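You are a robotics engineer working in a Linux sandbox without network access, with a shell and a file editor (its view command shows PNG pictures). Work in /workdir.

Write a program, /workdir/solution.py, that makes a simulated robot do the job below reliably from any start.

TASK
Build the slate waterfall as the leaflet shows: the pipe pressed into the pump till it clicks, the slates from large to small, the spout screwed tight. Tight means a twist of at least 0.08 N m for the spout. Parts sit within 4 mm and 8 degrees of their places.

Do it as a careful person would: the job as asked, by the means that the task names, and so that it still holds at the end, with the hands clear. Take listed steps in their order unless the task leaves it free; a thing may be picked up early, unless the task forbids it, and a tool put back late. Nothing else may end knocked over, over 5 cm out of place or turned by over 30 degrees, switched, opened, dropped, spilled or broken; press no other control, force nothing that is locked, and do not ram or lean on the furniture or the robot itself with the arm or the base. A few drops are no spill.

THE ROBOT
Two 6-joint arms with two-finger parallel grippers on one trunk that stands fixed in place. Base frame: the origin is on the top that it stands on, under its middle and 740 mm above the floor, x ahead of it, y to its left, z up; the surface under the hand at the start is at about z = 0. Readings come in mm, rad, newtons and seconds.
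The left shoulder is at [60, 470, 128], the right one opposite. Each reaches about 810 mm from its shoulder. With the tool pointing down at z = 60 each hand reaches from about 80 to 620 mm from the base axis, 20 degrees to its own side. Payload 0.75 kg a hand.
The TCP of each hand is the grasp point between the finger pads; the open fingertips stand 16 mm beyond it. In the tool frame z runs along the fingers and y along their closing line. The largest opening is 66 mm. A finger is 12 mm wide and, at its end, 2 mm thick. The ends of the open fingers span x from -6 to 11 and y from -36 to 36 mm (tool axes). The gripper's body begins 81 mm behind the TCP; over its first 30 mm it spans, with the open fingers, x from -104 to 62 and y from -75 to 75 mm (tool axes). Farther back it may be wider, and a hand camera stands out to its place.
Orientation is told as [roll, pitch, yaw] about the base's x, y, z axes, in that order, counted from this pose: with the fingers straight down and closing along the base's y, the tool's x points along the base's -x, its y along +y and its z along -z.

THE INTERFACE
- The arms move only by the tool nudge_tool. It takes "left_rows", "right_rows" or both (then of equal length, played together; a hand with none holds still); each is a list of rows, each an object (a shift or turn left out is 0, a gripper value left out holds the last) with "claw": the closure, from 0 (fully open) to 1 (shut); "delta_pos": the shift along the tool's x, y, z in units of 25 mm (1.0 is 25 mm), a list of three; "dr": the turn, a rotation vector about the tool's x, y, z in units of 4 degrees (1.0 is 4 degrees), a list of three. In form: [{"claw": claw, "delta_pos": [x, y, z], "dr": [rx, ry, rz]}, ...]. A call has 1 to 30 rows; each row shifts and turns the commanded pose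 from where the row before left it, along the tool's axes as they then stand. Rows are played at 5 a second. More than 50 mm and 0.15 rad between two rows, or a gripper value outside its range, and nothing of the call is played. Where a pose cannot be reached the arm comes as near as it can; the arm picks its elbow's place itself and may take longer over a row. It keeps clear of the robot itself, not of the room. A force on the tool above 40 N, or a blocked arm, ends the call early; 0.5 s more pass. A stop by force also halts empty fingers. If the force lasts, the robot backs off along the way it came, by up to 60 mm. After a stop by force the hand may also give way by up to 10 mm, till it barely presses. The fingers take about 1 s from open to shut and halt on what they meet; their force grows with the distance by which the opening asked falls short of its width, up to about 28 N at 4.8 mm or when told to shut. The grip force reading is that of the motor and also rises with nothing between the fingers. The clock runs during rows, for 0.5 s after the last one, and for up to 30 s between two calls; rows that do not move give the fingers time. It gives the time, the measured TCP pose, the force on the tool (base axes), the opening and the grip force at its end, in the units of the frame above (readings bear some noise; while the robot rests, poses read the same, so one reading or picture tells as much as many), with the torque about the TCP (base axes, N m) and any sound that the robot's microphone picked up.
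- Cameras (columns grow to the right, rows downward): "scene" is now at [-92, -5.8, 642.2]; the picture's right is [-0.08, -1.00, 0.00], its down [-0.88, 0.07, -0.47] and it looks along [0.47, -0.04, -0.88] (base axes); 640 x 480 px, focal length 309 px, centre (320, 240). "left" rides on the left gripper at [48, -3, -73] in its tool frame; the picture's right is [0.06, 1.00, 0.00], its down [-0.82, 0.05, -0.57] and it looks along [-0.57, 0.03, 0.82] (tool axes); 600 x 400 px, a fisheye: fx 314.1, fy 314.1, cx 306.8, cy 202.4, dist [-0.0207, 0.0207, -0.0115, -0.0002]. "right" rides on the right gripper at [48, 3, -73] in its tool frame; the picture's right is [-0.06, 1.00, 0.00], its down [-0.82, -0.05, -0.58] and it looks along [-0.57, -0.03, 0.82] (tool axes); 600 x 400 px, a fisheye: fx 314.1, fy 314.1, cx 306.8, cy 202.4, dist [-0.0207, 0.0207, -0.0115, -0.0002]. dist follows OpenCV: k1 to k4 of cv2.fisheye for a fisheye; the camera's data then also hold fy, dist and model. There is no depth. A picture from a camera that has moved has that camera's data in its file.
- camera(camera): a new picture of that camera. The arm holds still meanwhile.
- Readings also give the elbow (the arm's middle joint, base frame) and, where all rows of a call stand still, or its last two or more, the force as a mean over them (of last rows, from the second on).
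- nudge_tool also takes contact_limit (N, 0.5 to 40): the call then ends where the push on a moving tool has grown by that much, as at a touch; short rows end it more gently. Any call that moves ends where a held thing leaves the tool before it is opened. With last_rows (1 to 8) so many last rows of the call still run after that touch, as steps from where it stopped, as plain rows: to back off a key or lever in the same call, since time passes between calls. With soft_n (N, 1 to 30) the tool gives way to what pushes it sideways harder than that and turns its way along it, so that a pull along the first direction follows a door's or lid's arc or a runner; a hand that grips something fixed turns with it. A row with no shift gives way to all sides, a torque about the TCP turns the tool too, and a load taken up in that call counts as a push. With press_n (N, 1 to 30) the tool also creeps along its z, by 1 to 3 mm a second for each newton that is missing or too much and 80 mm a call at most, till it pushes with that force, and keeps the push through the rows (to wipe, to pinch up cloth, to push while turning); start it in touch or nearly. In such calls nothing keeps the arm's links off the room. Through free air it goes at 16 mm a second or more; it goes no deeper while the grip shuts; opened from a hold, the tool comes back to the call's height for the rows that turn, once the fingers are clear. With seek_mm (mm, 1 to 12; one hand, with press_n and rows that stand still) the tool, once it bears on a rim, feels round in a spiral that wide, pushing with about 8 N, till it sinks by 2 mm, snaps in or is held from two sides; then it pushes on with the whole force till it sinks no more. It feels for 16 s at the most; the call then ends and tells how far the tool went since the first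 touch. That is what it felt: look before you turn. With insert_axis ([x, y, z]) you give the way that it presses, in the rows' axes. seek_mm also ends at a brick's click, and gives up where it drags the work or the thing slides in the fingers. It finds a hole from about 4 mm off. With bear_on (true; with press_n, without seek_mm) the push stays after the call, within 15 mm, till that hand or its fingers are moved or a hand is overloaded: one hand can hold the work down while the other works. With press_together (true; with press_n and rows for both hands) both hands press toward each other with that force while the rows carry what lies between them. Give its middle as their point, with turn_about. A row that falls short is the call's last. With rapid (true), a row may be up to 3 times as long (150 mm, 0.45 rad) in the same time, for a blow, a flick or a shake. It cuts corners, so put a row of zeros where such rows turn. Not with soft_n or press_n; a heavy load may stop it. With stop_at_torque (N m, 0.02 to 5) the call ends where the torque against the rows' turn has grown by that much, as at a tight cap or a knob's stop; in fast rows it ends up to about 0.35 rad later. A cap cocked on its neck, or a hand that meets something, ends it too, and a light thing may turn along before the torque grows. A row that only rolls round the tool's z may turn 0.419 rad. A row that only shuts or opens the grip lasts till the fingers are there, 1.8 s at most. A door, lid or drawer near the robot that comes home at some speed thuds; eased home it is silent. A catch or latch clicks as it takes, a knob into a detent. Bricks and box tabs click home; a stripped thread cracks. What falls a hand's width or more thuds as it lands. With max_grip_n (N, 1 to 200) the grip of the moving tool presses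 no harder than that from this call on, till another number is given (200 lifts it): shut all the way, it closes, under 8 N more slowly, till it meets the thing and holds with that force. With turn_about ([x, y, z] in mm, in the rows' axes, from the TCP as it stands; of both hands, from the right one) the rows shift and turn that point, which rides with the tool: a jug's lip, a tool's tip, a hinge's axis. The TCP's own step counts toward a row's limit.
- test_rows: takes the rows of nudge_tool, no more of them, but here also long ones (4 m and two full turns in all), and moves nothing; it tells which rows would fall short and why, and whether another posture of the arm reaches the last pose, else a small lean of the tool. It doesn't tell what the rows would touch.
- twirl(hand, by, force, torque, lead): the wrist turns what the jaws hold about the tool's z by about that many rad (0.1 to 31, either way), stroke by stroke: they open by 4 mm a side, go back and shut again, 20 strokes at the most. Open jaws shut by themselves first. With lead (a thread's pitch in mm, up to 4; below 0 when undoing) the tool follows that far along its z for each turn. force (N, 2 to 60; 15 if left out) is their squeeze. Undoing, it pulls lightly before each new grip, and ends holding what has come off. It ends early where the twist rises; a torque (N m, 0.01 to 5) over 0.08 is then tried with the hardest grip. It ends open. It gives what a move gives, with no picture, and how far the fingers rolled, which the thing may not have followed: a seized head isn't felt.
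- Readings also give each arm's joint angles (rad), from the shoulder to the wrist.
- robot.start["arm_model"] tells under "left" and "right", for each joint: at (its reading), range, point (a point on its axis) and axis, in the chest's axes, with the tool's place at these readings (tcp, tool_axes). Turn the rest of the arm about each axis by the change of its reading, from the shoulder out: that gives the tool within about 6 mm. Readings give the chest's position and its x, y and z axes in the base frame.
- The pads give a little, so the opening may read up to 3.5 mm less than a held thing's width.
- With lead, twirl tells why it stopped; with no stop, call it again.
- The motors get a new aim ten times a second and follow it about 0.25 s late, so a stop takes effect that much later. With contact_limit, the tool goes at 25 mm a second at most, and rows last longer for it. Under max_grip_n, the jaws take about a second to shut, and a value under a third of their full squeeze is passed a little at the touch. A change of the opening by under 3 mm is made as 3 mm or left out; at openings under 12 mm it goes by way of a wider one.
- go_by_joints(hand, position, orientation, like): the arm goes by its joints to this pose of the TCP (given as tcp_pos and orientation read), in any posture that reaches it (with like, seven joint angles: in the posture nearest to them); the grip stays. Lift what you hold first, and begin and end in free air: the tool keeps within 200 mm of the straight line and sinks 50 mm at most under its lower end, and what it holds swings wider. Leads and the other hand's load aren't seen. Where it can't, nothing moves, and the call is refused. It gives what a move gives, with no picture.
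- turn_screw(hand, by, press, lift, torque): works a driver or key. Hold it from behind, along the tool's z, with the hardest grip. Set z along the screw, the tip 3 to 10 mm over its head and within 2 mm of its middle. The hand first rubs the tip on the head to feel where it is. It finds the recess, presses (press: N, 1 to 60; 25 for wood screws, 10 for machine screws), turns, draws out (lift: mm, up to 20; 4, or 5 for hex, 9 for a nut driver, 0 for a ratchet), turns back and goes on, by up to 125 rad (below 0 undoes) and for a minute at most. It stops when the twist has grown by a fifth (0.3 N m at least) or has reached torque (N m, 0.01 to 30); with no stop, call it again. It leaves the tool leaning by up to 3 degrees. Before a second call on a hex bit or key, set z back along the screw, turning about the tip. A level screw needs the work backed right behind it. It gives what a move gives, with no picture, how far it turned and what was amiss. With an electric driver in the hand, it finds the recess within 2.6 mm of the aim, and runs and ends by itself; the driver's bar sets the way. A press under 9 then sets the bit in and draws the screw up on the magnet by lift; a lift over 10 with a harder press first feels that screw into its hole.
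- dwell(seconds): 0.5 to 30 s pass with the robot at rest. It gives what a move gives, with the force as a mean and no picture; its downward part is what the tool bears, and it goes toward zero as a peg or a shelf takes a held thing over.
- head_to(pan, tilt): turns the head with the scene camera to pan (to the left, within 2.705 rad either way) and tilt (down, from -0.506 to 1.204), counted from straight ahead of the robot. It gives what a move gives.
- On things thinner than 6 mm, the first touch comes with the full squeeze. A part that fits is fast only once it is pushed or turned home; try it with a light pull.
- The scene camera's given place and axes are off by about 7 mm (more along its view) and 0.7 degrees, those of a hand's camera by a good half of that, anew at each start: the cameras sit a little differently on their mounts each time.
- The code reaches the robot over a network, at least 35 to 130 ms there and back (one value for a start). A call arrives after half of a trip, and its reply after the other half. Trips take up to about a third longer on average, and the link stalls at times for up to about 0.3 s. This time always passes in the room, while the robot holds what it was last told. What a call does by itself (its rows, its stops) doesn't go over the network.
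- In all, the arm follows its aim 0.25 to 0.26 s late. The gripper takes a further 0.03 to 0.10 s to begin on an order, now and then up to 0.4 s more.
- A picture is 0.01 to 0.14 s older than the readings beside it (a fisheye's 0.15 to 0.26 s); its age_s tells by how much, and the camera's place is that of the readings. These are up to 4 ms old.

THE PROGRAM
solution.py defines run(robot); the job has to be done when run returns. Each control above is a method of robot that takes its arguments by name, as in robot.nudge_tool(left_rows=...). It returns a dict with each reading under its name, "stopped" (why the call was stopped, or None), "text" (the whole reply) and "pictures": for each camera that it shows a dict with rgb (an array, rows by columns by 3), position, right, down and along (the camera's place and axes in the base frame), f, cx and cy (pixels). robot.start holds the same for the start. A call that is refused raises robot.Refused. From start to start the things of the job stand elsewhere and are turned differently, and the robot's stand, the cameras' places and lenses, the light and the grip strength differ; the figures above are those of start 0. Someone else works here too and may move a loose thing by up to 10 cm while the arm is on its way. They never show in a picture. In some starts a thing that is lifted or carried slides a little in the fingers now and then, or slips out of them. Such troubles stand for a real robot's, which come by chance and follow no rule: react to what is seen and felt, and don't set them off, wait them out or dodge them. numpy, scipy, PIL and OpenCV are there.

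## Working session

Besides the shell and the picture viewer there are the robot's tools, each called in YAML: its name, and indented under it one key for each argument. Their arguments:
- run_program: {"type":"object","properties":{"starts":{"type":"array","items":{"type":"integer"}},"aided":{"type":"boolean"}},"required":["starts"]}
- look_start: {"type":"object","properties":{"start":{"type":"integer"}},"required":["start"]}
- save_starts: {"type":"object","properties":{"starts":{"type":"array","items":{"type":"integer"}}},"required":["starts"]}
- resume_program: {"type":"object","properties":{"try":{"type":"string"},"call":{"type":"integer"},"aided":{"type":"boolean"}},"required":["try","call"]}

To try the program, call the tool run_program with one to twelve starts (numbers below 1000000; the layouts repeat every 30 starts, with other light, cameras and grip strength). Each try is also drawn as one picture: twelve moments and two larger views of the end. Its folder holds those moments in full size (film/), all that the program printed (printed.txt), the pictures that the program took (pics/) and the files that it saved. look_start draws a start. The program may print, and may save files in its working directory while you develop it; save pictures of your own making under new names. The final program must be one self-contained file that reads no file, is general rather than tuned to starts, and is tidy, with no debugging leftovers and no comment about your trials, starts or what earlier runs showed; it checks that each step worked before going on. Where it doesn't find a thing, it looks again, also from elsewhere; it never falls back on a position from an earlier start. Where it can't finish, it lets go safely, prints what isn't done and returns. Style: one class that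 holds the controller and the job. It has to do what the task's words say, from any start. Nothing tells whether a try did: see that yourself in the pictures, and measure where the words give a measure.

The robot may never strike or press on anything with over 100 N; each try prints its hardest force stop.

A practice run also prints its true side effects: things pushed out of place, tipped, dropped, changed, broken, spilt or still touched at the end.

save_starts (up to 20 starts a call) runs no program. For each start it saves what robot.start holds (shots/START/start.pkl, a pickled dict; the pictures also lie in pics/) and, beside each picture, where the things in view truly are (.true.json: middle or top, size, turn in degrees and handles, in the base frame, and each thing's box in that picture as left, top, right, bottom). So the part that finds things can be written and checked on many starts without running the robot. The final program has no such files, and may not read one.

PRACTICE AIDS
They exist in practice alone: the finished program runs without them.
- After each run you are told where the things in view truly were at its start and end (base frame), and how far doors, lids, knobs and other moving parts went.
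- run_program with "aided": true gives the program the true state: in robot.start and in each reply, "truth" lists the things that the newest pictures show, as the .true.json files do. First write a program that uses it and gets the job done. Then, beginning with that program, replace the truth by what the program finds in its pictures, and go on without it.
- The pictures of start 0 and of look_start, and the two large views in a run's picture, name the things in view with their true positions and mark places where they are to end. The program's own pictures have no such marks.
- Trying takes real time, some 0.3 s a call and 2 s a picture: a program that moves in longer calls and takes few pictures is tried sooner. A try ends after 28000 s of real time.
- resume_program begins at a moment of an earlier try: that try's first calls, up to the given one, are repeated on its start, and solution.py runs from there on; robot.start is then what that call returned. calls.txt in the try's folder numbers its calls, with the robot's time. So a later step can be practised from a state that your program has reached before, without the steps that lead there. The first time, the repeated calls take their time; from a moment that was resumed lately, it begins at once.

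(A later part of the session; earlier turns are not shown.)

```bash
cd /workdir && sed -n 1,480p src/g_job.py
```

```text
# ---------------------------------------------------------------- the job
# A check that fails raises a RuntimeError. After any trouble the hands are freed and the step is tried again.

PARKED = {hand: backward(hand, make_pose((115, side * 665, 300), tool_axes(side * 1.3)))
          for hand, side in zip(HANDS, (1, -1))}
SCENE_PANS = (-0.4, 0.05, 0.5)
CLUTTER_HEIGHT = 70
TRAVEL_HEIGHT = 100
CALIBRATION_VIEWS = ((0, 60, 330), (0, 85, 300), (-60, 65, 300), (60, 65, 300), (0, 42, 280), (-115, 70, 280),
                     (115, 70, 280), (-85, 45, 260), (85, 45, 260), (30, 40, 380), (-30, 40, 380), (0, 70, 400),
                     (0, 35, 450), (-40, 50, 330), (40, 50, 330), (160, 65, 280), (25, 35, 300), (-25, 35, 300),
                     (20, 50, 420), (-20, 50, 420), (40, 26, 350), (-20, 26, 430), (0, 26, 300), (0, 35, 360),
                     (0, 40, 480, 35), (0, 40, 480, -35), (0, 28, 420, 35), (0, 28, 420, -35), (25, 28, 480),
                     (-25, 28, 480), (0, 45, 520), (10, 35, 380, 25), (-10, 35, 380, -25))
TAP_OFFSETS = np.array([math.sqrt(k) * (turn(2, 2.4 * k) @ (1, 0, 0)) * (0.5, 0.35, 0) for k in range(30)])
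SINKS = [upright(0, 0, z) for z in (0, -4, -8, 4)]
SHIFTS = [upright(5, 0), upright(-5, 0),
          *(upright(0, 0, 0, angle) for size in np.radians([3, 6, 10, 16]) for angle in (size, -size))]
SWINGS = [upright(0, 0, 8) @ make_pose(rotation=turn(1, angle)) @ upright(0, 0, -8)
          for size in (0.12, 0.26, 0.4, 0.55) for angle in (size, -size)]
PAD = np.array([2.5, 0, 11])
PUSHES = (8, 15, 20, 25, 30)
STROKE_LEANS = np.radians([0, 10, 18, 26, 34, 42])
STROKE_STEP = math.radians(12)
MOST_TURN = 6 * 2 * math.pi
ATTEMPTS = 7


def leanings(pose):
    """The ways in which the pipe may lean from this foot."""
    return [make_pose(pose[:3, 3], from_rotvec([*lean, 0]) @ turn(2, yaw_of(pose)))
            for lean in [(0, 0), *circle(0.04, count=6), *circle(0.08, count=12)]]


def doubts(thing):
    """What one view leaves open, as poses to start from and a spread: how the pipe leans in its stand,
    or how far along its length, and which way round, a fallen part lies."""
    shape = SHAPES[thing.kind]
    if thing.kind == "pipe":
        return leanings(thing.pose), [1, 1, 0, 0.03, 0.03, 0]
    return [thing.pose @ upright(share * shape.size[0], 0, 0, yaw) for share in np.linspace(-0.25, 0.25, 11)
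            for yaw in (0, math.pi)], slide_spread(shape)


def resists(twists):
    """Whether the last few twists, noisy as they are, show a thread that is tight."""
    return any(sum(twists[-count:]) > 0.2 + 0.06 * count for count in range(1, 6))


class Builder:
    """Drives the two arms and builds the waterfall."""

    def __init__(self, robot):
        self.robot = robot
        self.random = np.random.default_rng(0)
        self.arms = {hand: Record(calibration=np.zeros(len(CALIBRATION_SPREAD)), sightings=[], held=None, parked=False)
                     for hand in HANDS}
        self.clicked = self.tight = False
        self.basin_lost = True
        self.note(robot.start)
        for hand, arm in self.arms.items():
            arm.aim = arm.q
            arm.mount = inverse(forward(hand, arm.q)) @ make_view(robot.start["pictures"][hand]).pose
        self.leaflets, self.stands, self.hints, self.refuted, self.loose, self.built = [], [], [], [], [], []
        self.basin = self.sighted_by = self.plan = self.lost_at = None
        self.overviews, self.setbacks, self.remarks, self.tested = [], [], [], {}
        self.regions = dict.fromkeys(KIT, TABLE)
        self.wall = wall_behind(upright(470, 0))

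    # ------------------------------------------------------------ readings and moves

    def note(self, reply):
        self.clicked |= any(sound in str(reply.get("heard")) for sound in ("snap", "click"))
        for hand, arm in self.arms.items():
            axes = Rotation.from_euler("xyz", reply[f"{hand}_orientation"]).as_matrix() @ TOOL_DOWN
            coarse = np.delete(reply[f"{hand}_joint angles"], 2) * JOINT_SIGN[hand]
            fine = backward(hand, make_pose(reply[f"{hand}_tcp_pos"], axes))
            arm.q = fine if fine is not None and np.abs(fine - coarse).max() < 0.01 else coarse
            arm.opening, arm.force = reply[f"{hand}_grip_width"], np.array(reply[f"{hand}_contact_force"])
            arm.twist = -axes[:, 2] @ reply[f"{hand}_moment"]
        return reply

    def call(self, control, **arguments):
        """Uses one of the robot's controls and notes the readings that it gives."""
        try:
            return self.note(getattr(self.robot, control)(**arguments))
        except self.robot.Refused as refusal:
            raise RuntimeError(f"the robot refused {control}: {refusal}") from None

    def tool(self, hand):
        return make_pose(*true_tool(hand, self.arms[hand].q, self.arms[hand].calibration))

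    def joints_for(self, hand, pose):
        """The motor readings that truly put the tool at this pose, or None if the arm can't take it."""
        calibration = self.arms[hand].calibration
        q = backward(hand, inverse(base_error(hand, calibration)) @ pose)
        if q is None:
            return None
        q = q - joint_errors(q - calibration[:6], calibration)
        return q if self.allowed(q) else None

    @staticmethod
    def allowed(q):
        return bool(((q > JOINT_LOW) & (q < JOINT_HIGH)).all())

    def rows_along(self, hand, poses):
        """The rows that take the commanded pose through these poses."""
        poses = [forward(hand, self.arms[hand].aim), *poses]
        return [{"delta_pos": (step[:3, 3] / 25).tolist(), "dr": (to_rotvec(step[:3, :3]) / math.radians(4)).tolist()}
                for step in (inverse(before) @ after for before, after in zip(poses, poses[1:]))]

    def play(self, hand, path):
        """Sends the arm through a list of joint vectors, one for each row; too long a step gets more rows."""
        arm, poses = self.arms[hand], []
        for before, after in zip([arm.aim, *path], path):
            step = inverse(forward(hand, before)) @ forward(hand, after)
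            count = int(max(norm(step[:3, 3]) / 42, norm(to_rotvec(step[:3, :3])) / 0.125)) + 1
            poses += [forward(hand, q) for q in np.linspace(before, after, count + 1)[1:]]
        rows, arm.parked = self.rows_along(hand, poses), False
        for first in range(0, len(rows), 30):
            reply = self.call("nudge_tool", **{f"{hand}_rows": rows[first:first + 30]})
            if reply["stopped"] or "would meet" in reply["text"]:
                arm.aim = arm.q
                raise RuntimeError(f"the {hand} arm was stopped: {reply['stopped'] or 'too near to the robot'}")
        arm.aim = path[-1]

    def accepted(self, hand, path, opening):
        """Asks the robot whether it would go down along this path of joint vectors, given from the bottom up."""
        key = (hand, *np.round(path[0], 2), round(opening))
        if key not in self.tested:
            joints = [*np.linspace(self.arms[hand].aim, path[-1], 10)[1:], *path[::-1]]
            rows = [dict(row, claw=1 - opening / FULL_OPENING)
                    for row in self.rows_along(hand, [forward(hand, q) for q in joints])]
            try:
                self.tested[key] = "fall short" not in self.robot.test_rows(**{f"{hand}_rows": rows})["text"]
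            except self.robot.Refused:
                return False
        return self.tested[key]

    def sweep(self, hand, corners, pace=1.0):
        """Moves smoothly through joint vectors, straight from one to the next, and comes to rest."""
        corners = np.array([self.arms[hand].q, *corners])
        fine = np.vstack([corners[:1], *(np.linspace(a, b, 12)[1:] for a, b in zip(corners, corners[1:]))])
        tcp, axes = chain(hand, fine)[2:]
        swivels = norm(to_rotvec(axes[1:] @ axes[:-1].transpose(0, 2, 1)))
        effort = np.maximum(norm(np.diff(tcp, axis=0)) / 33, swivels / 0.1)
        along = np.r_[0, np.cumsum(effort + 1e-6)] / pace
        speeds = np.minimum(1, 0.35 * np.arange(1, math.ceil(along[-1]) + 4))
        speeds = np.minimum(speeds, speeds[::-1])
        marks = np.r_[0, np.cumsum(speeds) / speeds.sum()] * along[-1]
        path = np.stack([np.interp(marks, along, joint) for joint in fine.T], 1)
        aims = path[1:] + lead(hand, path[1:], way_of(np.diff(path, axis=0)))
        self.play(hand, [*aims, aims[-1]])

    def rezero(self, hand):
        """Sets the commanded pose anew, since rows only tell steps from it."""
        aim = self.arms[hand].aim
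        pose = forward(hand, aim)
        orientation = Rotation.from_matrix(pose[:3, :3] @ TOOL_DOWN).as_euler("xyz")
        self.call("go_by_joints", hand=hand, position=pose[:3, 3].tolist(), orientation=orientation.tolist(),
                  like=np.insert(aim * JOINT_SIGN[hand], 2, 0).tolist())

    def set_opening(self, hand, opening, **options):
        row = {"claw": float(np.clip(1 - opening / FULL_OPENING, 0, 1))}
        self.call("nudge_tool", **{f"{hand}_rows": [row, row]}, **options)

    def slide(self, hand, pose, pace=0.7):
        """Moves the tool along a straight line."""
        start = self.tool(hand)
        swivel = to_rotvec(pose[:3, :3] @ start[:3, :3].T)
        count = int(norm(pose[:3, 3] - start[:3, 3]) // 15) + 1
        path = [self.joints_for(hand, make_pose(start[:3, 3] + share * (pose - start)[:3, 3],
                                                from_rotvec(share * swivel) @ start[:3, :3]))
                for share in np.arange(1, count + 1) / count]
        if any(q is None for q in path):
            raise RuntimeError(f"the {hand} arm can't reach along its line")
        self.sweep(hand, path, pace)

    def steer(self, hand, pose, point=(0, 0, 0), held_up=math.inf):
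        """One small, exact step toward a pose; tells by how much `point` of the tool has missed its place.
        If that stays less than `held_up` too high, what each joint lacks trims its lead for further steps."""
        arm, goal = self.arms[hand], self.joints_for(hand, pose)
        if goal is None:
            raise RuntimeError(f"the {hand} arm can't reach its goal")
        way = way_of(goal - arm.q)
        shares = np.array([1 + way, 1 - way]) / 2
        self.play(hand, [goal + lead(hand, goal, way) + (shares * arm.trim).sum(0)])
        miss = apply(self.tool(hand), point) - apply(pose, point)
        if miss[2] < held_up:
            arm.trim += 0.35 * shares * np.clip(goal - arm.q, -0.008, 0.008)
        return miss

    def begin_steering(self, hand):
        self.rezero(hand)
        self.arms[hand].trim = np.zeros((2, 6))

    # ------------------------------------------------------------ free space

    def screens(self, *without):
        """The boxes of all known things but these."""
        things = [thing for thing in (*self.leaflets, *self.stands, *self.loose, *self.built)
                  if not any(thing is x for x in without)]
        return [box for thing in things for box in boxes_of(thing, any(thing is x for x in self.loose))]

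    def obstacles(self, *without):
        return [*FIXTURES, self.wall, *self.screens(*without)]

    def clearance(self, hand, path, boxes, balls, floor=-100.0):
        """For each joint vector, how far the arm keeps from the boxes and above the floor."""
        path = np.atleast_2d(path)
        centres, radii = arm_balls(hand, path + joint_errors(path, self.arms[hand].calibration), balls)
        return np.minimum(gaps(centres, radii, boxes), centres[..., 2] - radii - floor).min(1)

    def balls(self, hand):
        arm = self.arms[hand]
        return np.vstack([hand_balls(arm.opening)] + ([balls_of(arm.held.kind, arm.held.pose)] if arm.held else []))

    def route(self, hand, goal):
        """Joint vectors to pass on the way to the goal, well clear of everything; None if there is no such way."""
        start, boxes, balls = self.arms[hand].q, self.obstacles(), self.balls(hand)
        ends = self.clearance(hand, [start, goal], boxes, balls, CLUTTER_HEIGHT)
        if ends[1] < 8:
            return None
        for attempt in range(80):
            shares = ([], [0.5], [0.15, 0.85])[min(attempt, 2 - attempt % 2)]
            middles = [start + (goal - start) * share for share in shares]
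            lift = self.random.uniform(0, 0.6) * np.array([0, -1, 0, 0, 0.6, 0])
            corners = np.array([start, *(q + lift + self.random.normal(size=6) * attempt / 250 for q in middles), goal])
            if not self.allowed(corners[1:]):
                continue
            path = np.vstack([np.linspace(a, b, int(np.abs(b - a).max() / 0.05) + 3)
                              for a, b in zip(corners, corners[1:])])
            along = np.r_[0, np.cumsum(norm(np.diff(chain(hand, path)[2], axis=0)))]
            needed = np.minimum(np.minimum(ends[0] - 3 + 0.15 * along, ends[1] - 3 + 0.15 * (along[-1] - along)), 28)
            if (self.clearance(hand, path, boxes, balls, CLUTTER_HEIGHT) >= needed).all():
                return corners[1:]
        return None

    def travel(self, hand, goal):
        """Takes the arm to these joint angles, the other one being parked. Tells whether there was a way."""
        if goal is None:
            return False
        corners = self.route(hand, goal)
        if corners is None:
            return False
        if goal is not PARKED[hand]:
            self.park(OTHER[hand])
        self.sweep(hand, corners, 0.85 if self.arms[hand].held else 1.0)
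        if np.abs(self.arms[hand].q - goal).max() > 0.05:
            self.rezero(hand)
        return True

    def park(self, hand):
        if not self.arms[hand].parked:
            if not self.travel(hand, PARKED[hand]):
                raise RuntimeError(f"the {hand} arm finds no way to its rest")
            self.arms[hand].parked = True

    # ------------------------------------------------------------ pictures

    def picture(self, hand):
        arm = self.arms[hand]
        self.call("dwell", seconds=0.5)
        view = make_view(self.robot.camera(camera=hand)["pictures"][hand])
        fine = backward(hand, view.pose @ inverse(arm.mount))
        arm.q = fine if fine is not None and np.abs(fine - arm.q).max() < 0.01 else arm.q
        view.hand, view.q, view.mount = hand, arm.q, arm.mount
        view.pose = true_mount(arm.mount, arm.calibration)
        for side in (1, -1):
            hide(view, (FINGER_CORNERS + (0, arm.opening / 2, 0)) * (1, side, 1), 3 if arm.sightings else 15)
        view.pose = self.tool(hand) @ view.pose
        hide_robot(view, self.arms)
        return view

    def look(self, hand, point, options):
        """A picture of a point from the first of the options that the arm can take; None if it can take none.
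        Each is the azimuth from the arm's own direction and the elevation in degrees, the distance, and perhaps
        an angle by which the camera aims past the point."""
        arm = self.arms[hand]
        eye = true_mount(arm.mount, arm.calibration)[:3, 3]
        outward = math.atan2(*(point - SHOULDER[hand])[1::-1])
        for option in options:
            azimuth, elevation, distance, past = (*option, 0)[:4]
            heading, slope = outward + math.radians(azimuth), math.radians(elevation)
            axes = tool_axes(heading + math.radians(past), math.radians(65 + abs(past) / 3) - slope)
            sight = turn(2, heading) @ (math.cos(slope), 0, -math.sin(slope))
            q = self.joints_for(hand, make_pose(point - distance * sight - axes @ eye, axes))
            if q is not None and self.clearance(hand, q, self.obstacles(), self.balls(hand), CLUTTER_HEIGHT)[0] > 22 \
                    and self.travel(hand, q):
                if arm.held is None and arm.opening < FULL_OPENING - 4:
                    self.set_opening(hand, FULL_OPENING)
                return self.picture(hand)
        return None

    def look_down(self, hand, point, distance):
        """A picture from above, a little different each time."""
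        aside, higher = self.random.uniform(-1, 1, 2) * (15, 5)
        options = [(azimuth + aside, elevation + higher, distance + extra) for elevation in (70, 60, 80, 50, 42)
                   for extra in (0, 50, 110) for azimuth in (0, 50, -50, 100, -100, 150, -150)]
        return self.look(hand, point, options)

    def look_aslant(self, hand, point, distance, side):
        """A picture from one side, a little different each time."""
        aside, higher = self.random.uniform(-1, 1, 2) * (7, 3)
        options = [(side * azimuth + aside, elevation + higher, distance + extra) for extra in (0, 40, 90)
                   for elevation in (50, 42, 60, 35) for azimuth in (45, 65, 30, 90, 15, 120)]
        return self.look(hand, point, options)

    # ------------------------------------------------------------ finding things

    def survey(self):
        """Takes stock of the table with the scene camera."""
        for hand in HANDS:
            self.park(hand)
        views = []
        for pan in SCENE_PANS:
            self.call("head_to", pan=pan, tilt=1.0)
            self.call("dwell", seconds=0.5)
            views.append(make_view(self.robot.camera(camera="scene")["pictures"]["scene"]))
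            hide_robot(views[-1], self.arms)
        if not self.leaflets:
            self.locate_leaflets(views)
        self.add_hints(views)
        if self.basin_lost:
            self.locate_basin(max(gather(views, "basin"), key=lambda hint: hint.score, default=None))
        self.overviews = views
        for view in views:
            self.mark_strangers(view)

    def mark_strangers(self, view):
        """Notes for each pixel whether it shows, or lies next to, something that isn't known."""
        unexplained = Record(lens=view.lens, pose=view.pose, free=clutter(view))
        for box in (*FEET, *self.screens(), make_box(self.basin.pose, SHAPES["basin"].size)):
            half = 1.08 * (box.half + box.rounding) + (10, 10, 1)
            unit = prism(circle(2, count=12) if box.cylinder else rectangle(2, 2), -1, 1)
            hide(unexplained, apply(inverse(box.frame), unit * half))
        speck = np.ones((5, 5) if view.hand else (1, 1))
        solid = cv2.erode(cv2.morphologyEx(unexplained.free, cv2.MORPH_CLOSE, speck), speck)
        view.strangers = cv2.dilate(solid, np.ones((13, 13) if view.hand else (5, 5)))

    def locate_leaflets(self, views):
        """Finds the job's leaflet, which stands before the wall, and those of the kits to either side."""
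        for corners in [(400, -350), (640, 550)], [(400, -1200), (640, -450)], [(230, 700), (480, 1250)]:
            hint = max(gather(views, "leaflet", corners), key=lambda hint: hint.score, default=None)
            if hint and hint.score > 0.3:
                self.leaflets.append(hint)
                if corners[0][1] < 0 < corners[1][1]:
                    self.wall = wall_behind(hint.pose)

    def locate_basin(self, hint):
        """Takes the best hint for the basin, at first or after it has been moved."""
        if hint and hint.score > 0.45:
            if self.basin is None:
                self.basin = Record(kind="basin", pose=hint.pose, step=None)
                self.built.append(self.basin)
            self.move_work(nearest_stance("basin", hint.pose, self.basin.pose))
            self.sort_hints()
        elif self.basin is None:
            raise RuntimeError("the basin wasn't found")
        self.basin_lost = False

    def lose_basin(self, trouble):
        self.basin_lost, self.sighted_by = True, None
        raise RuntimeError(trouble)

    def wanted(self, kind):
        return KIT[standing(kind)] - sum(thing.kind == standing(kind) for thing in self.built)

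    def add_hints(self, views, corners=TABLE, kinds=KIT):
        """Notes where the parts that are still wanted may be, each looked for in its own region."""
        for view in views:
            for leaflet in self.leaflets:
                hide(view, apply(leaflet.pose, LEAFLET_CORNERS), 1)
        for kind, region in self.regions.items():
            if standing(kind) in kinds and self.wanted(kind):
                self.hints += [hint for hint in gather(views, kind, np.clip(corners, *region))
                               if sum(old.kind == kind and apart(hint, old) < 20 for old in self.refuted) < 2]
        self.sort_hints()

    def sort_hints(self):
        """Takes the best hints that don't contradict each other for the loose things."""
        self.loose = []
        for hint in sorted(self.hints, key=lambda hint: -hint.score):
            if hint.score > 0.45 and len(self.at_hand(standing(hint.kind))) < self.wanted(hint.kind) \
                    and not any(overlap(hint, thing) for thing in self.loose + self.built):
                self.loose.append(hint)

    def at_hand(self, kind):
        return [thing for thing in self.loose if standing(thing.kind) == kind]

    def forget(self, thing, kinds=SHAPES):
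        self.hints = [hint for hint in self.hints if hint.kind not in kinds or apart(hint, thing) > 20]
        self.sort_hints()

    def nearer_hand(self, point):
        return min(HANDS, key=lambda hand: norm(point[:2] - SHOULDER[hand][:2]))

    def find(self, kind):
        """A loose thing of this kind, confirmed from close by. Looks again, and from elsewhere, as needed."""
        searches = self.searches(kind)
        while True:
            if self.at_hand(kind):
                thing = max(self.at_hand(kind), key=lambda thing: thing.score)
                if self.confirm(self.nearer_hand(thing.pose[:3, 3]), thing):
                    return thing
            elif not next(searches, False):
                raise RuntimeError(f"no {kind} was found")

    def searches(self, kind):
        """Each turn of this generator looks for hints in one more way; the last gives weaker hints their chance."""
        self.survey()
        yield True
        beyond = self.basin.pose[:2, 3] * (1, 1.2) + (130, 0)
        for x, y in [beyond, (130, 660), (230, 470), (230, -470), (380, 620), (400, 330), (150, 220), (150, -220),
                     (400, -250), (600, -250), (400, 0), (600, 330), (420, -500), (100, 0), (130, -640)]:
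            self.scan(np.array([min(x, 560), y, 0.0]), kind)
            yield True
        for hint in self.hints:
            hint.score += 0.12 * (standing(hint.kind) == kind)
        self.sort_hints()
        yield True

    def scan(self, point, kind):
        """Looks for parts of one kind round a point of the table."""
        self.calibrate(self.nearer_hand(point))
        view = self.look_down(self.nearer_hand(point), point, 290)
        if view:
            self.add_hints([view], point[:2] + [[-260], [260]], [kind])

    def confirm(self, hand, thing):
        """Looks at a thing from close by and corrects its pose. If it isn't there, what is there is noted instead."""
        self.calibrate(hand)
        shape, kinds = SHAPES[thing.kind], [kind for kind in self.regions if standing(kind) == standing(thing.kind)]
        point, distance = apply(thing.pose, 0.6 * shape.size[2] * UP), 180 + 0.5 * max(shape.size)
        side = self.random.choice((1, -1))
        aslant = thing.kind in ("pump", "pipe", "cup", *FALLEN)
        view = self.look_aslant(hand, point, distance, side) if aslant else None
        view = view or self.look_down(hand, point, distance)
        found, thing.views = view and self.recognise(view, thing, 22, 180), [view] if view else []
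        if found and standing(thing.kind) == "pump":
            thing.views += filter(None, [self.look_aslant(hand, point, distance, -side),
                                         self.look_down(hand, point, distance)])
            thing.kind, thing.pose = tell_face(thing.views, thing.pose, self.screens(thing))
        elif found and (thing.kind == "pipe" or len(kinds) > 1):
            thing.views += filter(None, [self.look_aslant(hand, point, distance, -side)])
            found = self.resolve(thing, [] if "pipe" in kinds else kinds)
        if found:
            for other in self.loose:
                if other is not thing and apart(other, thing) < 220:
                    self.recognise(view, other, 16, 12)
            for view in thing.views:
                self.mark_strangers(view)
        else:
            self.refuted.append(Record(kind=thing.kind, pose=thing.pose))
            self.forget(thing, [thing.kind])
            self.add_hints(thing.views[:1], thing.pose[:2, 3] + [[-140], [140]])
        return found

    def recognise(self, view, thing, reach, swivel):
        """Corrects a thing's pose if the view shows it within `reach` mm and `swivel` degrees of that pose."""
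        alike = likeness(beside_table(view), SHAPES[thing.kind])
        found = locate(view, thing.kind, thing.pose, reach, swivel, alike, self.screens(thing))
        if found.score > 0.5:
            thing.pose, thing.score = found.pose, 1 + found.score
        return found.score > 0.5

    def resolve(self, thing, kinds):
        """Settles from all of a thing's views what one leaves open, and as which of these kinds it lies."""
        guesses = [thing, *(locate(view, kind, thing.pose, 22, 180, likeness(beside_table(view), SHAPES[kind]))
                            for kind in kinds for view in thing.views)]
        result, thing.kind = max(((self.best_fit(thing.views, SHAPES[guess.kind], thing, *doubts(guess)), guess.kind)
                                  for guess in guesses), key=lambda option: option[0].support)
        thing.pose = result.pose
        return thing.kind == "pipe" or result.support > 0.55

    def best_fit(self, views, shape, thing, starts, spread):
        return max((fit(views, shape, start, spread, (6, 4, 3, 2, 2), self.screens(thing)) for start in starts),
                   key=lambda result: result.support)
```

```bash
cd /workdir && sed -n 481,900p src/g_job.py
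```

```text
    # ------------------------------------------------------------ calibration and the work in progress

    def sight_basin(self, view, pose, reach):
        """The best fit of the basin near this pose, in a view whose own pose is in doubt."""
        shape, screens, results = SHAPES["basin"], self.screens(self.basin), []
        for share in (-0.045, -0.015, 0.015, 0.045):
            start = shifted(pose, share * (pose[:3, 3] - view.pose[:3, 3]))
            start = search(view, shape, start, reach, np.radians(np.arange(-6, 7, 2)), motion="swing")
            results.append(fit([view], shape, start, [30, 30, 15, 0.05, 0.05, 0.1], (6, 4, 3, 2, 2), screens))
        return max(results, key=lambda result: result.support)

    def repose(self, view):
        """Gives a hand's view the pose that follows from the calibration as it now stands."""
        arm = self.arms[view.hand]
        view.pose = make_pose(*true_tool(view.hand, view.q, arm.calibration)) @ true_mount(arm.mount, arm.calibration)

    def calibrate(self, hand):
        """Finds the errors of an arm's joints and of its camera's mount from views of the basin, once."""
        arm = self.arms[hand]
        if arm.sightings:
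            return
        site, views, sightings = make_site(self.basin.pose, 1.5 if self.sighted_by else 15), [], []
        arm.calibration[:] = 0
        for option in CALIBRATION_VIEWS:
            view = self.look(hand, apply(upright(*site.place), 30 * UP), [option]) if len(views) < 9 else None
            result = view and self.sight_basin(view, upright(*site.place), 30 if len(views) > 1 else 60)
            if result and result.support > 0.62 and result.seen > 0.4:
                views.append(view)
                sightings.append(make_sighting(result.matches[0], site))
                adjust(sightings, arm.calibration)
        for index, view in enumerate(views):
            self.repose(view)
            result = fit([view], SHAPES["basin"], upright(*site.place), [5, 5, 5, 0.02, 0.02, 0.02], (4, 3, 2, 2),
                         self.screens(self.basin))
            if result.support > 0.62:
                sightings[index] = make_sighting(result.matches[0], site)
        while len(sightings) >= 5:
            errors = adjust(sightings, arm.calibration)
            if max(errors) < 0.7:
                arm.sightings = sightings
                if self.sighted_by is None:
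                    self.move_work(upright(*site.place))
                return
            del sightings[np.argmax(errors)]
        arm.calibration[:] = 0
        self.lose_basin(f"the {hand} hand's views of the basin don't agree")

    def move_work(self, pose):
        """Gives the basin a new pose, and all that is built in it."""
        change = pose @ inverse(self.basin.pose)
        for thing in self.built:
            thing.pose = pose if thing is self.basin else change @ thing.pose

    def part(self, kind):
        return next((thing for thing in self.built if thing.kind == kind), None)

    def inspect(self, hand):
        """Two views of the work from different sides. They update the basin, the calibration and the pipe."""
        self.calibrate(hand)
        arm, shape, pipe = self.arms[hand], SHAPES["basin"], self.part("pipe")
        point, distance = (apply(self.basin.pose, 130 * UP), 215) if pipe else (apply(self.basin.pose, 35 * UP), 210)
        views = []
        for side in (1, -1):
            view = self.look_aslant(hand, point, distance, side)
            if view is None:
                raise RuntimeError(f"the {hand} hand can't get a view of the basin")
            views.append(view)
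        starts = [search(view, shape, self.basin.pose, 12, np.radians([-2, -1, 0, 1, 2])) for view in views]
        results = [fit(views, shape, start, slide_spread(shape), screens=self.screens(self.basin))
                   for start in (self.basin.pose, *starts)]
        self.move_work(max(results, key=lambda result: result.support).pose)
        site = make_site(self.basin.pose)
        results = [fit([view], shape, self.basin.pose, [2, 2, 2, 0.01, 0.01, 0.01], screens=self.screens(self.basin))
                   for view in views]
        if min(result.support for result in results) < 0.55:
            self.lose_basin("the basin isn't where it was")
        arm.sightings += [make_sighting(result.matches[0], site) for result in results]
        adjust(arm.sightings, arm.calibration)
        self.move_work(upright(*site.place))
        for view in views:
            self.repose(view)
        self.sighted_by = hand
        watched = ("pump",) if not pipe else ("deck", SLATES[-1]) if self.part("spout") else ("deck", "pipe")
        for thing in self.built[1:]:
            thing.views = []
            if thing is self.built[-1] or thing.kind in watched:
                self.measure(views, thing)

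    def measure(self, views, thing):
        """Fits a built part, starting from its place, and notes whether it is seen there."""
        shape = SHAPES.get(f"built {thing.kind}", SHAPES[thing.kind])
        starts = [nearest_stance(thing.kind, self.goal(thing.step), thing.pose)]
        spread = [2, 2, 2, 0.02, 0.02, 0 if shape.round else 0.3 if thing.kind in SLATES else 0.08]
        if thing.kind == "pipe":
            starts, spread = leanings(starts[0]), [0.7, 0.7, 0.7, 0.03, 0.03, 0]
        if thing.kind in SLATES:
            starts = [starts[0] @ upright(0, 0, 0, yaw) for yaw in np.linspace(-1.5, 1.5, 21)]
        if thing.kind == "spout":
            starts = [search(view, shape, shifted(starts[0], rise * UP), 14) for rise in (0, 3.5, 7) for view in views]
        result = self.best_fit(views, shape, thing, starts, spread)
        thing.support, thing.seen, thing.views = result.support, result.support > 0.45, views
        thing.pose = result.pose if thing.seen else starts[0]

    # ------------------------------------------------------------ choosing a grip

    def opening_for(self, hand, path, grip, boxes):
        """How wide the fingers may open round a part along this path, and how far the arm then keeps from the boxes."""
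        for spare in (16, 11, 7):
            opening = min(grip.width + spare, FULL_OPENING) if grip.width else 0
            gap = self.clearance(hand, path, boxes, hand_balls(opening)).min()
            if gap > 3 or gap < -5:
                break
        return opening, gap

    def shaft(self, hand, tool, height):
        """The joint vectors from just under this pose of the tool up by `height`; None if the arm can't take them."""
        path = [self.joints_for(hand, shifted(tool, rise * UP)) for rise in np.linspace(-3, height, 4)]
        return None if any(q is None for q in path) else np.array(path)

    def access(self, hand, kind, pose, grip, top, boxes, carried=True):
        """The cost of coming straight down from height `top` to a part at `pose`; infinite if that can't be done."""
        path = self.shaft(hand, pose @ grip.pose, top - pose[2, 3]) if grip.pose[2, 2] < -0.6 else None
        if path is None:
            return math.inf
        opening, gap = self.opening_for(hand, path, grip, boxes)
        balls = np.vstack([hand_balls(opening), balls_of(kind, inverse(grip.pose))]) if carried else hand_balls(opening)
        room = gaps(*arm_balls(hand, path, hand_balls(opening)), GUARDS).min()
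        if gap < 0.5 or room < -15 or self.clearance(hand, path[-1], boxes, balls)[0] < 10:
            return math.inf
        if room < 28 and not self.accepted(hand, path, min(opening + 6, FULL_OPENING)):
            return math.inf
        stretch = max(0, 0.9 - path[:, 2].min()) * 3 + max(0, 0.55 - path[:, 4].min()) * 4
        strain = stretch + norm(path[0, [3, 5]] * (0.35, 0.18))
        return 10 / (gap + 1.5) + 8 / max(opening - grip.width, 4) - 0.5 + strain + 0.08 * max(0, 15 - room)

    def best_pick(self, hand, thing, grip):
        """The cheapest (cost, stance) for taking a loose thing with this grip."""
        boxes = self.obstacles(thing)
        options = [(self.access(hand, thing.kind, pose, grip, TRAVEL_HEIGHT, boxes) + self.crowding(thing, pose, grip),
                    pose) for pose in stances(thing.kind, thing.pose)]
        return min(options, key=lambda option: option[0])

    def crowding(self, thing, pose, grip):
        """A cost for unknown things that show where the hand would come down; close views count the most."""
        balls = hand_balls(min(grip.width + 16, FULL_OPENING))
        points = apply(pose @ grip.pose, balls[:, :3])[:, None] + (balls[:, 3, None, None] + 3) * UNDERSIDE
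        points = points[points[..., 2] < CLUTTER_HEIGHT]
        strange, shown = np.zeros(len(points)), 0.05
        for view in (*getattr(thing, "views", ()), *self.overviews):
            uv = pixels(view, points)
            weight = sample(view.free, uv) * (1 if view.hand else 0.1)
            strange, shown = strange + weight * sample(view.strangers, uv), shown + weight
        return 1.5 * np.sort(strange / shown * np.minimum(1, (CLUTTER_HEIGHT - points[:, 2]) / 30))[-6:].sum()

    def best_place(self, hand, step, grip, pose=None, top=None):
        """The cheapest (cost, stance) for setting a part in its place with this grip, or for gripping it at `pose`."""
        boxes, carried, top = self.surroundings(step), pose is None, top or self.hover_height(step)
        pose = shifted(self.goal(step), (step.rest - step.place[2, 3]) * UP) if carried else pose
        return min(((self.access(hand, step.kind, stance, grip, top, boxes, carried), stance)
                    for stance in stances(step.kind, pose)), key=lambda option: option[0])

    def surroundings(self, step):
        """What the hand has to keep clear of at a part's place."""
        beside = ("basin", "cup") if step.kind in ("pipe", "spout") else ("basin", "cup", "pipe", "spout")
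        return self.obstacles(*(thing for thing in self.built if thing.kind not in beside or thing.step is step))

    @staticmethod
    def hover_height(step):
        return PIPE_TOP + 25 if step.guide == "pipe" else TRAVEL_HEIGHT + 20 * (step.kind == "cup")

    def goal(self, step):
        """Where a part is to end: over the middle of its guide, and turned with the basin."""
        base = self.part("deck").pose if step.guide == "deck" else self.basin.pose
        goal = upright(*base[:2, 3], 0, yaw_of(base)) @ step.place
        if step.guide == "pump":
            pump = self.part("pump").pose
            goal = upright(*apply(pump, 34 * UP)[:2], goal[2, 3], yaw_of(pump))
        return self.on_pipe(goal) if step.guide == "pipe" else goal

    def on_pipe(self, pose):
        """The pose, shifted sideways onto the pipe's axis."""
        pipe = self.part("pipe").pose
        along = np.clip((pose[2, 3] + 5 - pipe[2, 3]) / pipe[2, 2], 0, 158)
        return make_pose(np.r_[apply(pipe, along * UP)[:2], pose[2, 3]], pose[:3, :3])

    def cheapest(self, hold, pick, place=lambda hand, grip: (0, None)):
        """The best hand and grip, given what the pick and the placing cost with each; None if none will do.
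        Hands and leans that have had trouble in this step count as dearer."""
        best = None
        for hand, way, lean in itertools.product(HANDS, hold.ways, hold.leans):
            grip = make_grip(hold, lean, *way)
            troubled = [plan.grip.lean for plan in self.setbacks if plan and plan.hand == hand]
            bias = grip.cost + 0.3 * (hand != self.sighted_by) + 0.4 * len(troubled) + 0.6 * troubled.count(lean) ** 2
            pick_cost, start = pick(hand, grip)
            if pick_cost + bias < (best.cost if best else math.inf):
                place_cost, end = place(hand, grip)
                if pick_cost + place_cost + bias < (best.cost if best else math.inf):
                    best = Record(cost=pick_cost + place_cost + bias, hand=hand, grip=grip, start=start, end=end)
        return best

    def plan_direct(self, thing, step):
        return self.cheapest(HOLDS[thing.kind], lambda hand, grip: self.best_pick(hand, thing, grip),
                             lambda hand, grip: self.best_place(hand, step, rolled(grip, thing.kind, step.kind)))

    def free_spots(self, thing, kinds):
        """Places on the table that are clear of everything and near to both arms, the best first.
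        Each is given as the ways in which the thing may lie there, as one of these kinds."""
        boxes, radius = self.obstacles(thing), math.hypot(*SHAPES[thing.kind].size[:2]) / 2
        spots = table_grid(25, [(75, -325), (450, 326)])
        room = gaps(spots + 12 * UP, radius, boxes + [make_box(self.basin.pose, SHAPES["basin"].size)])
        reach = np.max([norm(spots[:, :2] - SHOULDER[hand][:2]) for hand in HANDS], axis=0)
        strewn = sum(sample(blur(view.strangers, 0.25 * radius + 3), pixels(view, spots)) for view in self.overviews)
        merit = np.where(room > 20, np.minimum(room, 70) - 0.3 * reach - 50 * strewn, -math.inf)
        for _ in range(8):
            if merit.max() > -math.inf:
                spot = spots[merit.argmax()]
                merit[norm(spots - spot) < 70] = -math.inf
                yield [Record(kind=kind, pose=upright(*spot, yaw)) for kind in kinds
                       for yaw in np.radians(np.arange(0, 360 / SHAPES[kind].symmetry, 45))]

    def plan_relay(self, thing, step):
        """A move to a free spot on the table from which the thing can be taken to its place.
        A fallen part may be turned toward standing on the way."""
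        def pick(hand, grip):
            return self.best_pick(hand, thing, grip)

        best, hold = None, HOLDS[thing.kind]
        usual = self.cheapest(hold, pick)
        cramped = not usual or usual.cost > 5
        makeshift = cramped and thing.kind in MAKESHIFTS and self.cheapest(MAKESHIFTS[thing.kind], pick)
        if makeshift and (not usual or makeshift.cost + 2 < usual.cost):
            hold = MAKESHIFTS[thing.kind]
        kinds = [kind for kind in dict.fromkeys([righter(thing.kind), thing.kind]) if kind != "pipe"]
        for spot in self.free_spots(thing, kinds) if usual or makeshift else ():
            for there in spot:
                first = self.cheapest(hold, pick, lambda hand, grip: self.best_pick(
                    hand, there, rolled(grip, thing.kind, there.kind)))
                if first:
                    second = self.plan_direct(there, step)
                    first.cost += min(second.cost if second else math.inf, DETOURS.get(there.kind, math.inf))
                    if first.cost < (best.cost if best else math.inf):
                        best, best.kind = first, there.kind
            if best and best.cost < 6:
                break
        return best

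    def plan_drag(self, slate):
        """A straight pull, with the shut fingertips in a slate's hole, to where there is more room round it."""
        boxes, points, options = self.obstacles(slate), balls_of(slate.kind, slate.pose)[:, :3], []
        for way in level(np.vstack([circle(2 * length, count=16) for length in (70, 120)]), 0):
            end, room = slate.pose[:3, 3] + way, gaps(points + np.linspace((0, 0, 0), way, 7)[:, None], 0, boxes).min(1)
            if room.min() > min(room[0], 6) - 1 and end[0] > 40:
                reach = max(norm(end[:2] - SHOULDER[hand][:2]) for hand in HANDS)
                options.append((min(room[-1], gaps(end, 0, GUARDS) - 30, 50) - 0.1 * (reach + norm(way)), way))
        for _, way in sorted(options, key=lambda option: -option[0])[:6]:
            def pull(hand, grip):
                return min(((sum(self.access(hand, slate.kind, pose, grip, TRAVEL_HEIGHT, boxes, False)
                                 for pose in (stance, shifted(stance, way))), stance)
                            for stance in stances(slate.kind, slate.pose)), key=lambda option: option[0])

            plan = self.cheapest(HOOK, pull)
            if plan:
                plan.end = shifted(plan.start, way)
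                return plan
        return None

    # ------------------------------------------------------------ taking hold

    def approach(self, thing, plan, top):
        """Brings the open fingers down round a thing, from where it would hang at height `top`. Returns its stance."""
        def tool(rise):
            return thing.pose @ upright(0, 0, rise) @ stance @ plan.grip.pose

        hand, self.plan, stance = plan.hand, plan, inverse(thing.pose) @ plan.start
        lift = top - plan.start[2, 3]
        if not any(self.travel(hand, self.joints_for(hand, tool(lift + extra))) for extra in (0, 30, 60)):
            raise RuntimeError(f"the {hand} arm finds no way to the {thing.kind}")
        self.slide(hand, tool(52))
        self.begin_steering(hand)
        self.sight_closely(self.picture(hand), thing)
        self.open_round(hand, tool(0), plan.grip, thing)
        for rise in (40, 30, 22, 15, 9, 4, 0):
            if self.steer(hand, tool(rise), PAD)[2] > 4 and self.arms[hand].force[2] > 7:
                raise RuntimeError(f"the fingers met something on their way to the {thing.kind}")
        return thing.pose @ stance

    def sight_closely(self, view, thing):
        """Corrects a thing's pose by a view from just over it, together with its earlier views if they agree."""
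        shape, wobble = SHAPES[thing.kind], 0.02 * (thing.kind == "pipe")
        spread = np.array([3, 3, 1.5, wobble, wobble, 0 if shape.round else 0.05])
        starts = [thing.pose, search(view, shape, thing.pose, 7)]
        joint = self.best_fit([*thing.views, view], shape, thing, starts, spread)
        alone = self.best_fit([view], shape, thing, starts, spread * (1, 1, 0.4, 0.3, 0.3, 1))
        if alone.support < 0.4:
            raise RuntimeError(f"the {thing.kind} isn't where it was")
        thing.pose = joint.pose if joint.matches[-1].agree.mean() > alone.support - 0.1 else alone.pose

    def open_round(self, hand, tool, grip, thing):
        """Opens the fingers as wide as is safe round a thing, for the tool at this pose and above it."""
        step, path = getattr(thing, "step", None), self.shaft(hand, tool, 50)
        boxes = self.surroundings(step) if step else self.obstacles(thing)
        self.set_opening(hand, self.opening_for(hand, self.arms[hand].q if path is None else path, grip, boxes)[0])

    def shut(self, hand, grip, kind):
        self.set_opening(hand, 0, max_grip_n=grip.squeeze)
        self.call("dwell", seconds=0.7)
        if not max(min(grip.width, SHAPES[kind].size[1]) - 7, 2) < self.arms[hand].opening < grip.width + 4:
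            raise RuntimeError(f"the fingers didn't get the {kind}")

    def pick(self, thing, plan, top=TRAVEL_HEIGHT):
        """Takes a thing and lifts it to height `top`."""
        hand, arm = plan.hand, self.arms[plan.hand]
        stance = self.approach(thing, plan, max(top, thing.pose[2, 3] + 52))
        self.shut(hand, plan.grip, thing.kind)
        arm.held = Record(kind=thing.kind, pose=inverse(self.tool(hand)) @ stance, width=arm.opening, grip=plan.grip,
                          support=None)
        arm.held.pose[1, 3] = inverse(plan.grip.pose)[1, 3]
        if thing.kind == "pipe":
            self.clicked = False
            self.stands = [Record(kind="stand", pose=upright(*stance[:2, 3], 0, yaw_of(stance)))]
        self.built = [other for other in self.built if other is not thing]
        self.forget(thing)
        self.rise(hand, top - thing.pose[2, 3])
        self.check_hold(hand)

    def drag(self, slate, plan):
        """Hooks the shut fingertips into a slate's hole and pulls it over the table."""
        start = self.approach(slate, plan, TRAVEL_HEIGHT) @ plan.grip.pose
        way = (plan.end - plan.start)[:3, 3] * (1, 1, 0)
        for step in np.linspace((0, 0, 0), way, int(norm(way) / 6))[1:]:
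            if norm(self.steer(plan.hand, shifted(start, step), PAD)[:2]) > 6:
                raise RuntimeError(f"the {slate.kind} doesn't follow the pull")
            slate.pose[:2, 3] = plan.start[:2, 3] + step[:2]
        self.rise(plan.hand, TRAVEL_HEIGHT)

    def plan_regrip(self, thing, hold, top, **placing):
        """A plan for gripping a part that is built in, with a hand that has inspected it."""
        def pick(hand, grip):
            return self.best_place(hand, thing.step, grip, thing.pose, top)

        plan = self.cheapest(HOLDS[hold], pick, **placing)
        if plan is None:
            raise RuntimeError(f"no hand can reach the {thing.kind} in its place")
        if plan.hand != self.sighted_by:
            self.inspect(plan.hand)
            plan.start = nearest_stance(thing.kind, thing.pose, plan.start)
        return plan

    def check_hold(self, hand, free=True):
        """Sees that the part is still in the fingers, and how it lies there. Most likely it has stayed or slid
        along its height; where it hangs `free`, a shift or a swing can be seen too."""
        arm = self.arms[hand]
        held, shape = arm.held, SHAPES.get(f"held {arm.held.kind}", SHAPES[arm.held.kind])
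        view = self.picture(hand)
        if arm.opening < held.width - 5:
            raise RuntimeError(f"the {held.kind} has slipped out of the fingers")
        tool, screens, usual = self.tool(hand), self.screens(), held.support or 0.75
        loose = np.array([2, 2, 2, 0.05, 0.05, 0 if shape.round else 0.05])
        firm = loose * (0, 1, 1, 1, 0, 0) if held.kind in ("pipe", "spacer", "spout") else loose

        def fitted(pose, spread, reaches=(10, 7, 5, 3, 2, 2)):
            return fit([view], shape, tool @ pose, spread, reaches, screens)

        best = fitted(held.pose, firm) if held.support is None else fitted(held.pose, 0.03 * firm, (2, 2))
        enough, shown = np.clip(best.support + 0.3, 0.5, usual - 0.15), 0.6 * best.seen
        slid = [held.pose @ sink for sink in SINKS]
        turned = [swing @ held.pose for swing in SWINGS] + [held.pose @ shift for shift in SHIFTS] if free else []
        for starts, spread, margin in (slid, firm, 0.08), (turned, loose, 0.15):
            rivals = [fitted(start, spread) for start in starts if best.support < usual - 0.15]
            better = [rival for rival in rivals
                      if rival.seen > shown and rival.support > max(best.support + margin, enough)]
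            best = max(better, key=lambda result: result.support, default=best)
        if best.support > min(enough, usual - 0.2):
            held.pose, held.support = inverse(tool) @ best.pose, np.clip(best.support, 0.7, 0.9)
        held.askew = best.support < 0.35 or norm(to_rotvec((held.pose @ held.grip.pose)[:3, :3])) > 0.2
        return view

    def held_pose(self, hand):
        return self.tool(hand) @ self.arms[hand].held.pose

    def rise(self, hand, height):
        self.slide(hand, shifted(self.tool(hand), height * UP))

    def let_go(self, hand, thing, top):
        """Opens the fingers a little and draws the hand straight up, till it is as if the thing hung at `top`."""
        arm, height = self.arms[hand], self.held_pose(hand)[2, 3]
        self.open_round(hand, self.tool(hand), arm.held.grip, thing)
        arm.held = None
        self.rise(hand, top - height)

    # ------------------------------------------------------------ setting down

    def regard_as(self, hand, kind):
        """Gives the held part the frame in which it is to be set down."""
        held = self.arms[hand].held
        held.pose = held.pose @ SHAPES[held.kind].lay @ inverse(SHAPES[kind].lay)
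        held.grip, held.kind = rolled(held.grip, held.kind, kind), kind

    def carry(self, hand, pose):
        arm = self.arms[hand]
        if not self.travel(hand, self.joints_for(hand, pose @ inverse(arm.held.pose))):
            raise RuntimeError(f"the {hand} arm finds no way with the {arm.held.kind}")
        self.begin_steering(hand)
        return self.check_hold(hand)

    def check_guide(self, hand, view, guide):
        """Sees that the basin is still there, and corrects the pose of what the held part is to go on or into,
        if enough of them shows past that part."""
        held = boxes_of(Record(kind=self.arms[hand].held.kind, pose=self.held_pose(hand)))
        for thing in self.basin, guide:
            shape = SHAPES[thing.kind]
            spread = [1, 1, 0.5, 0, 0, 0 if shape.round else 0.01]
            result = fit([view], shape, thing.pose, spread, (6, 4, 3, 2, 2), self.screens(thing) + held)
            if len(result.matches[0].agree) > 60 and result.support < 0.15 and thing is self.basin:
                self.lose_basin("the basin has been moved")
            if len(result.matches[0].agree) > 25 and result.support > 0.55 and thing is guide:
                guide.pose = result.pose

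    def steer_held(self, hand, pose, held_up=math.inf):
```

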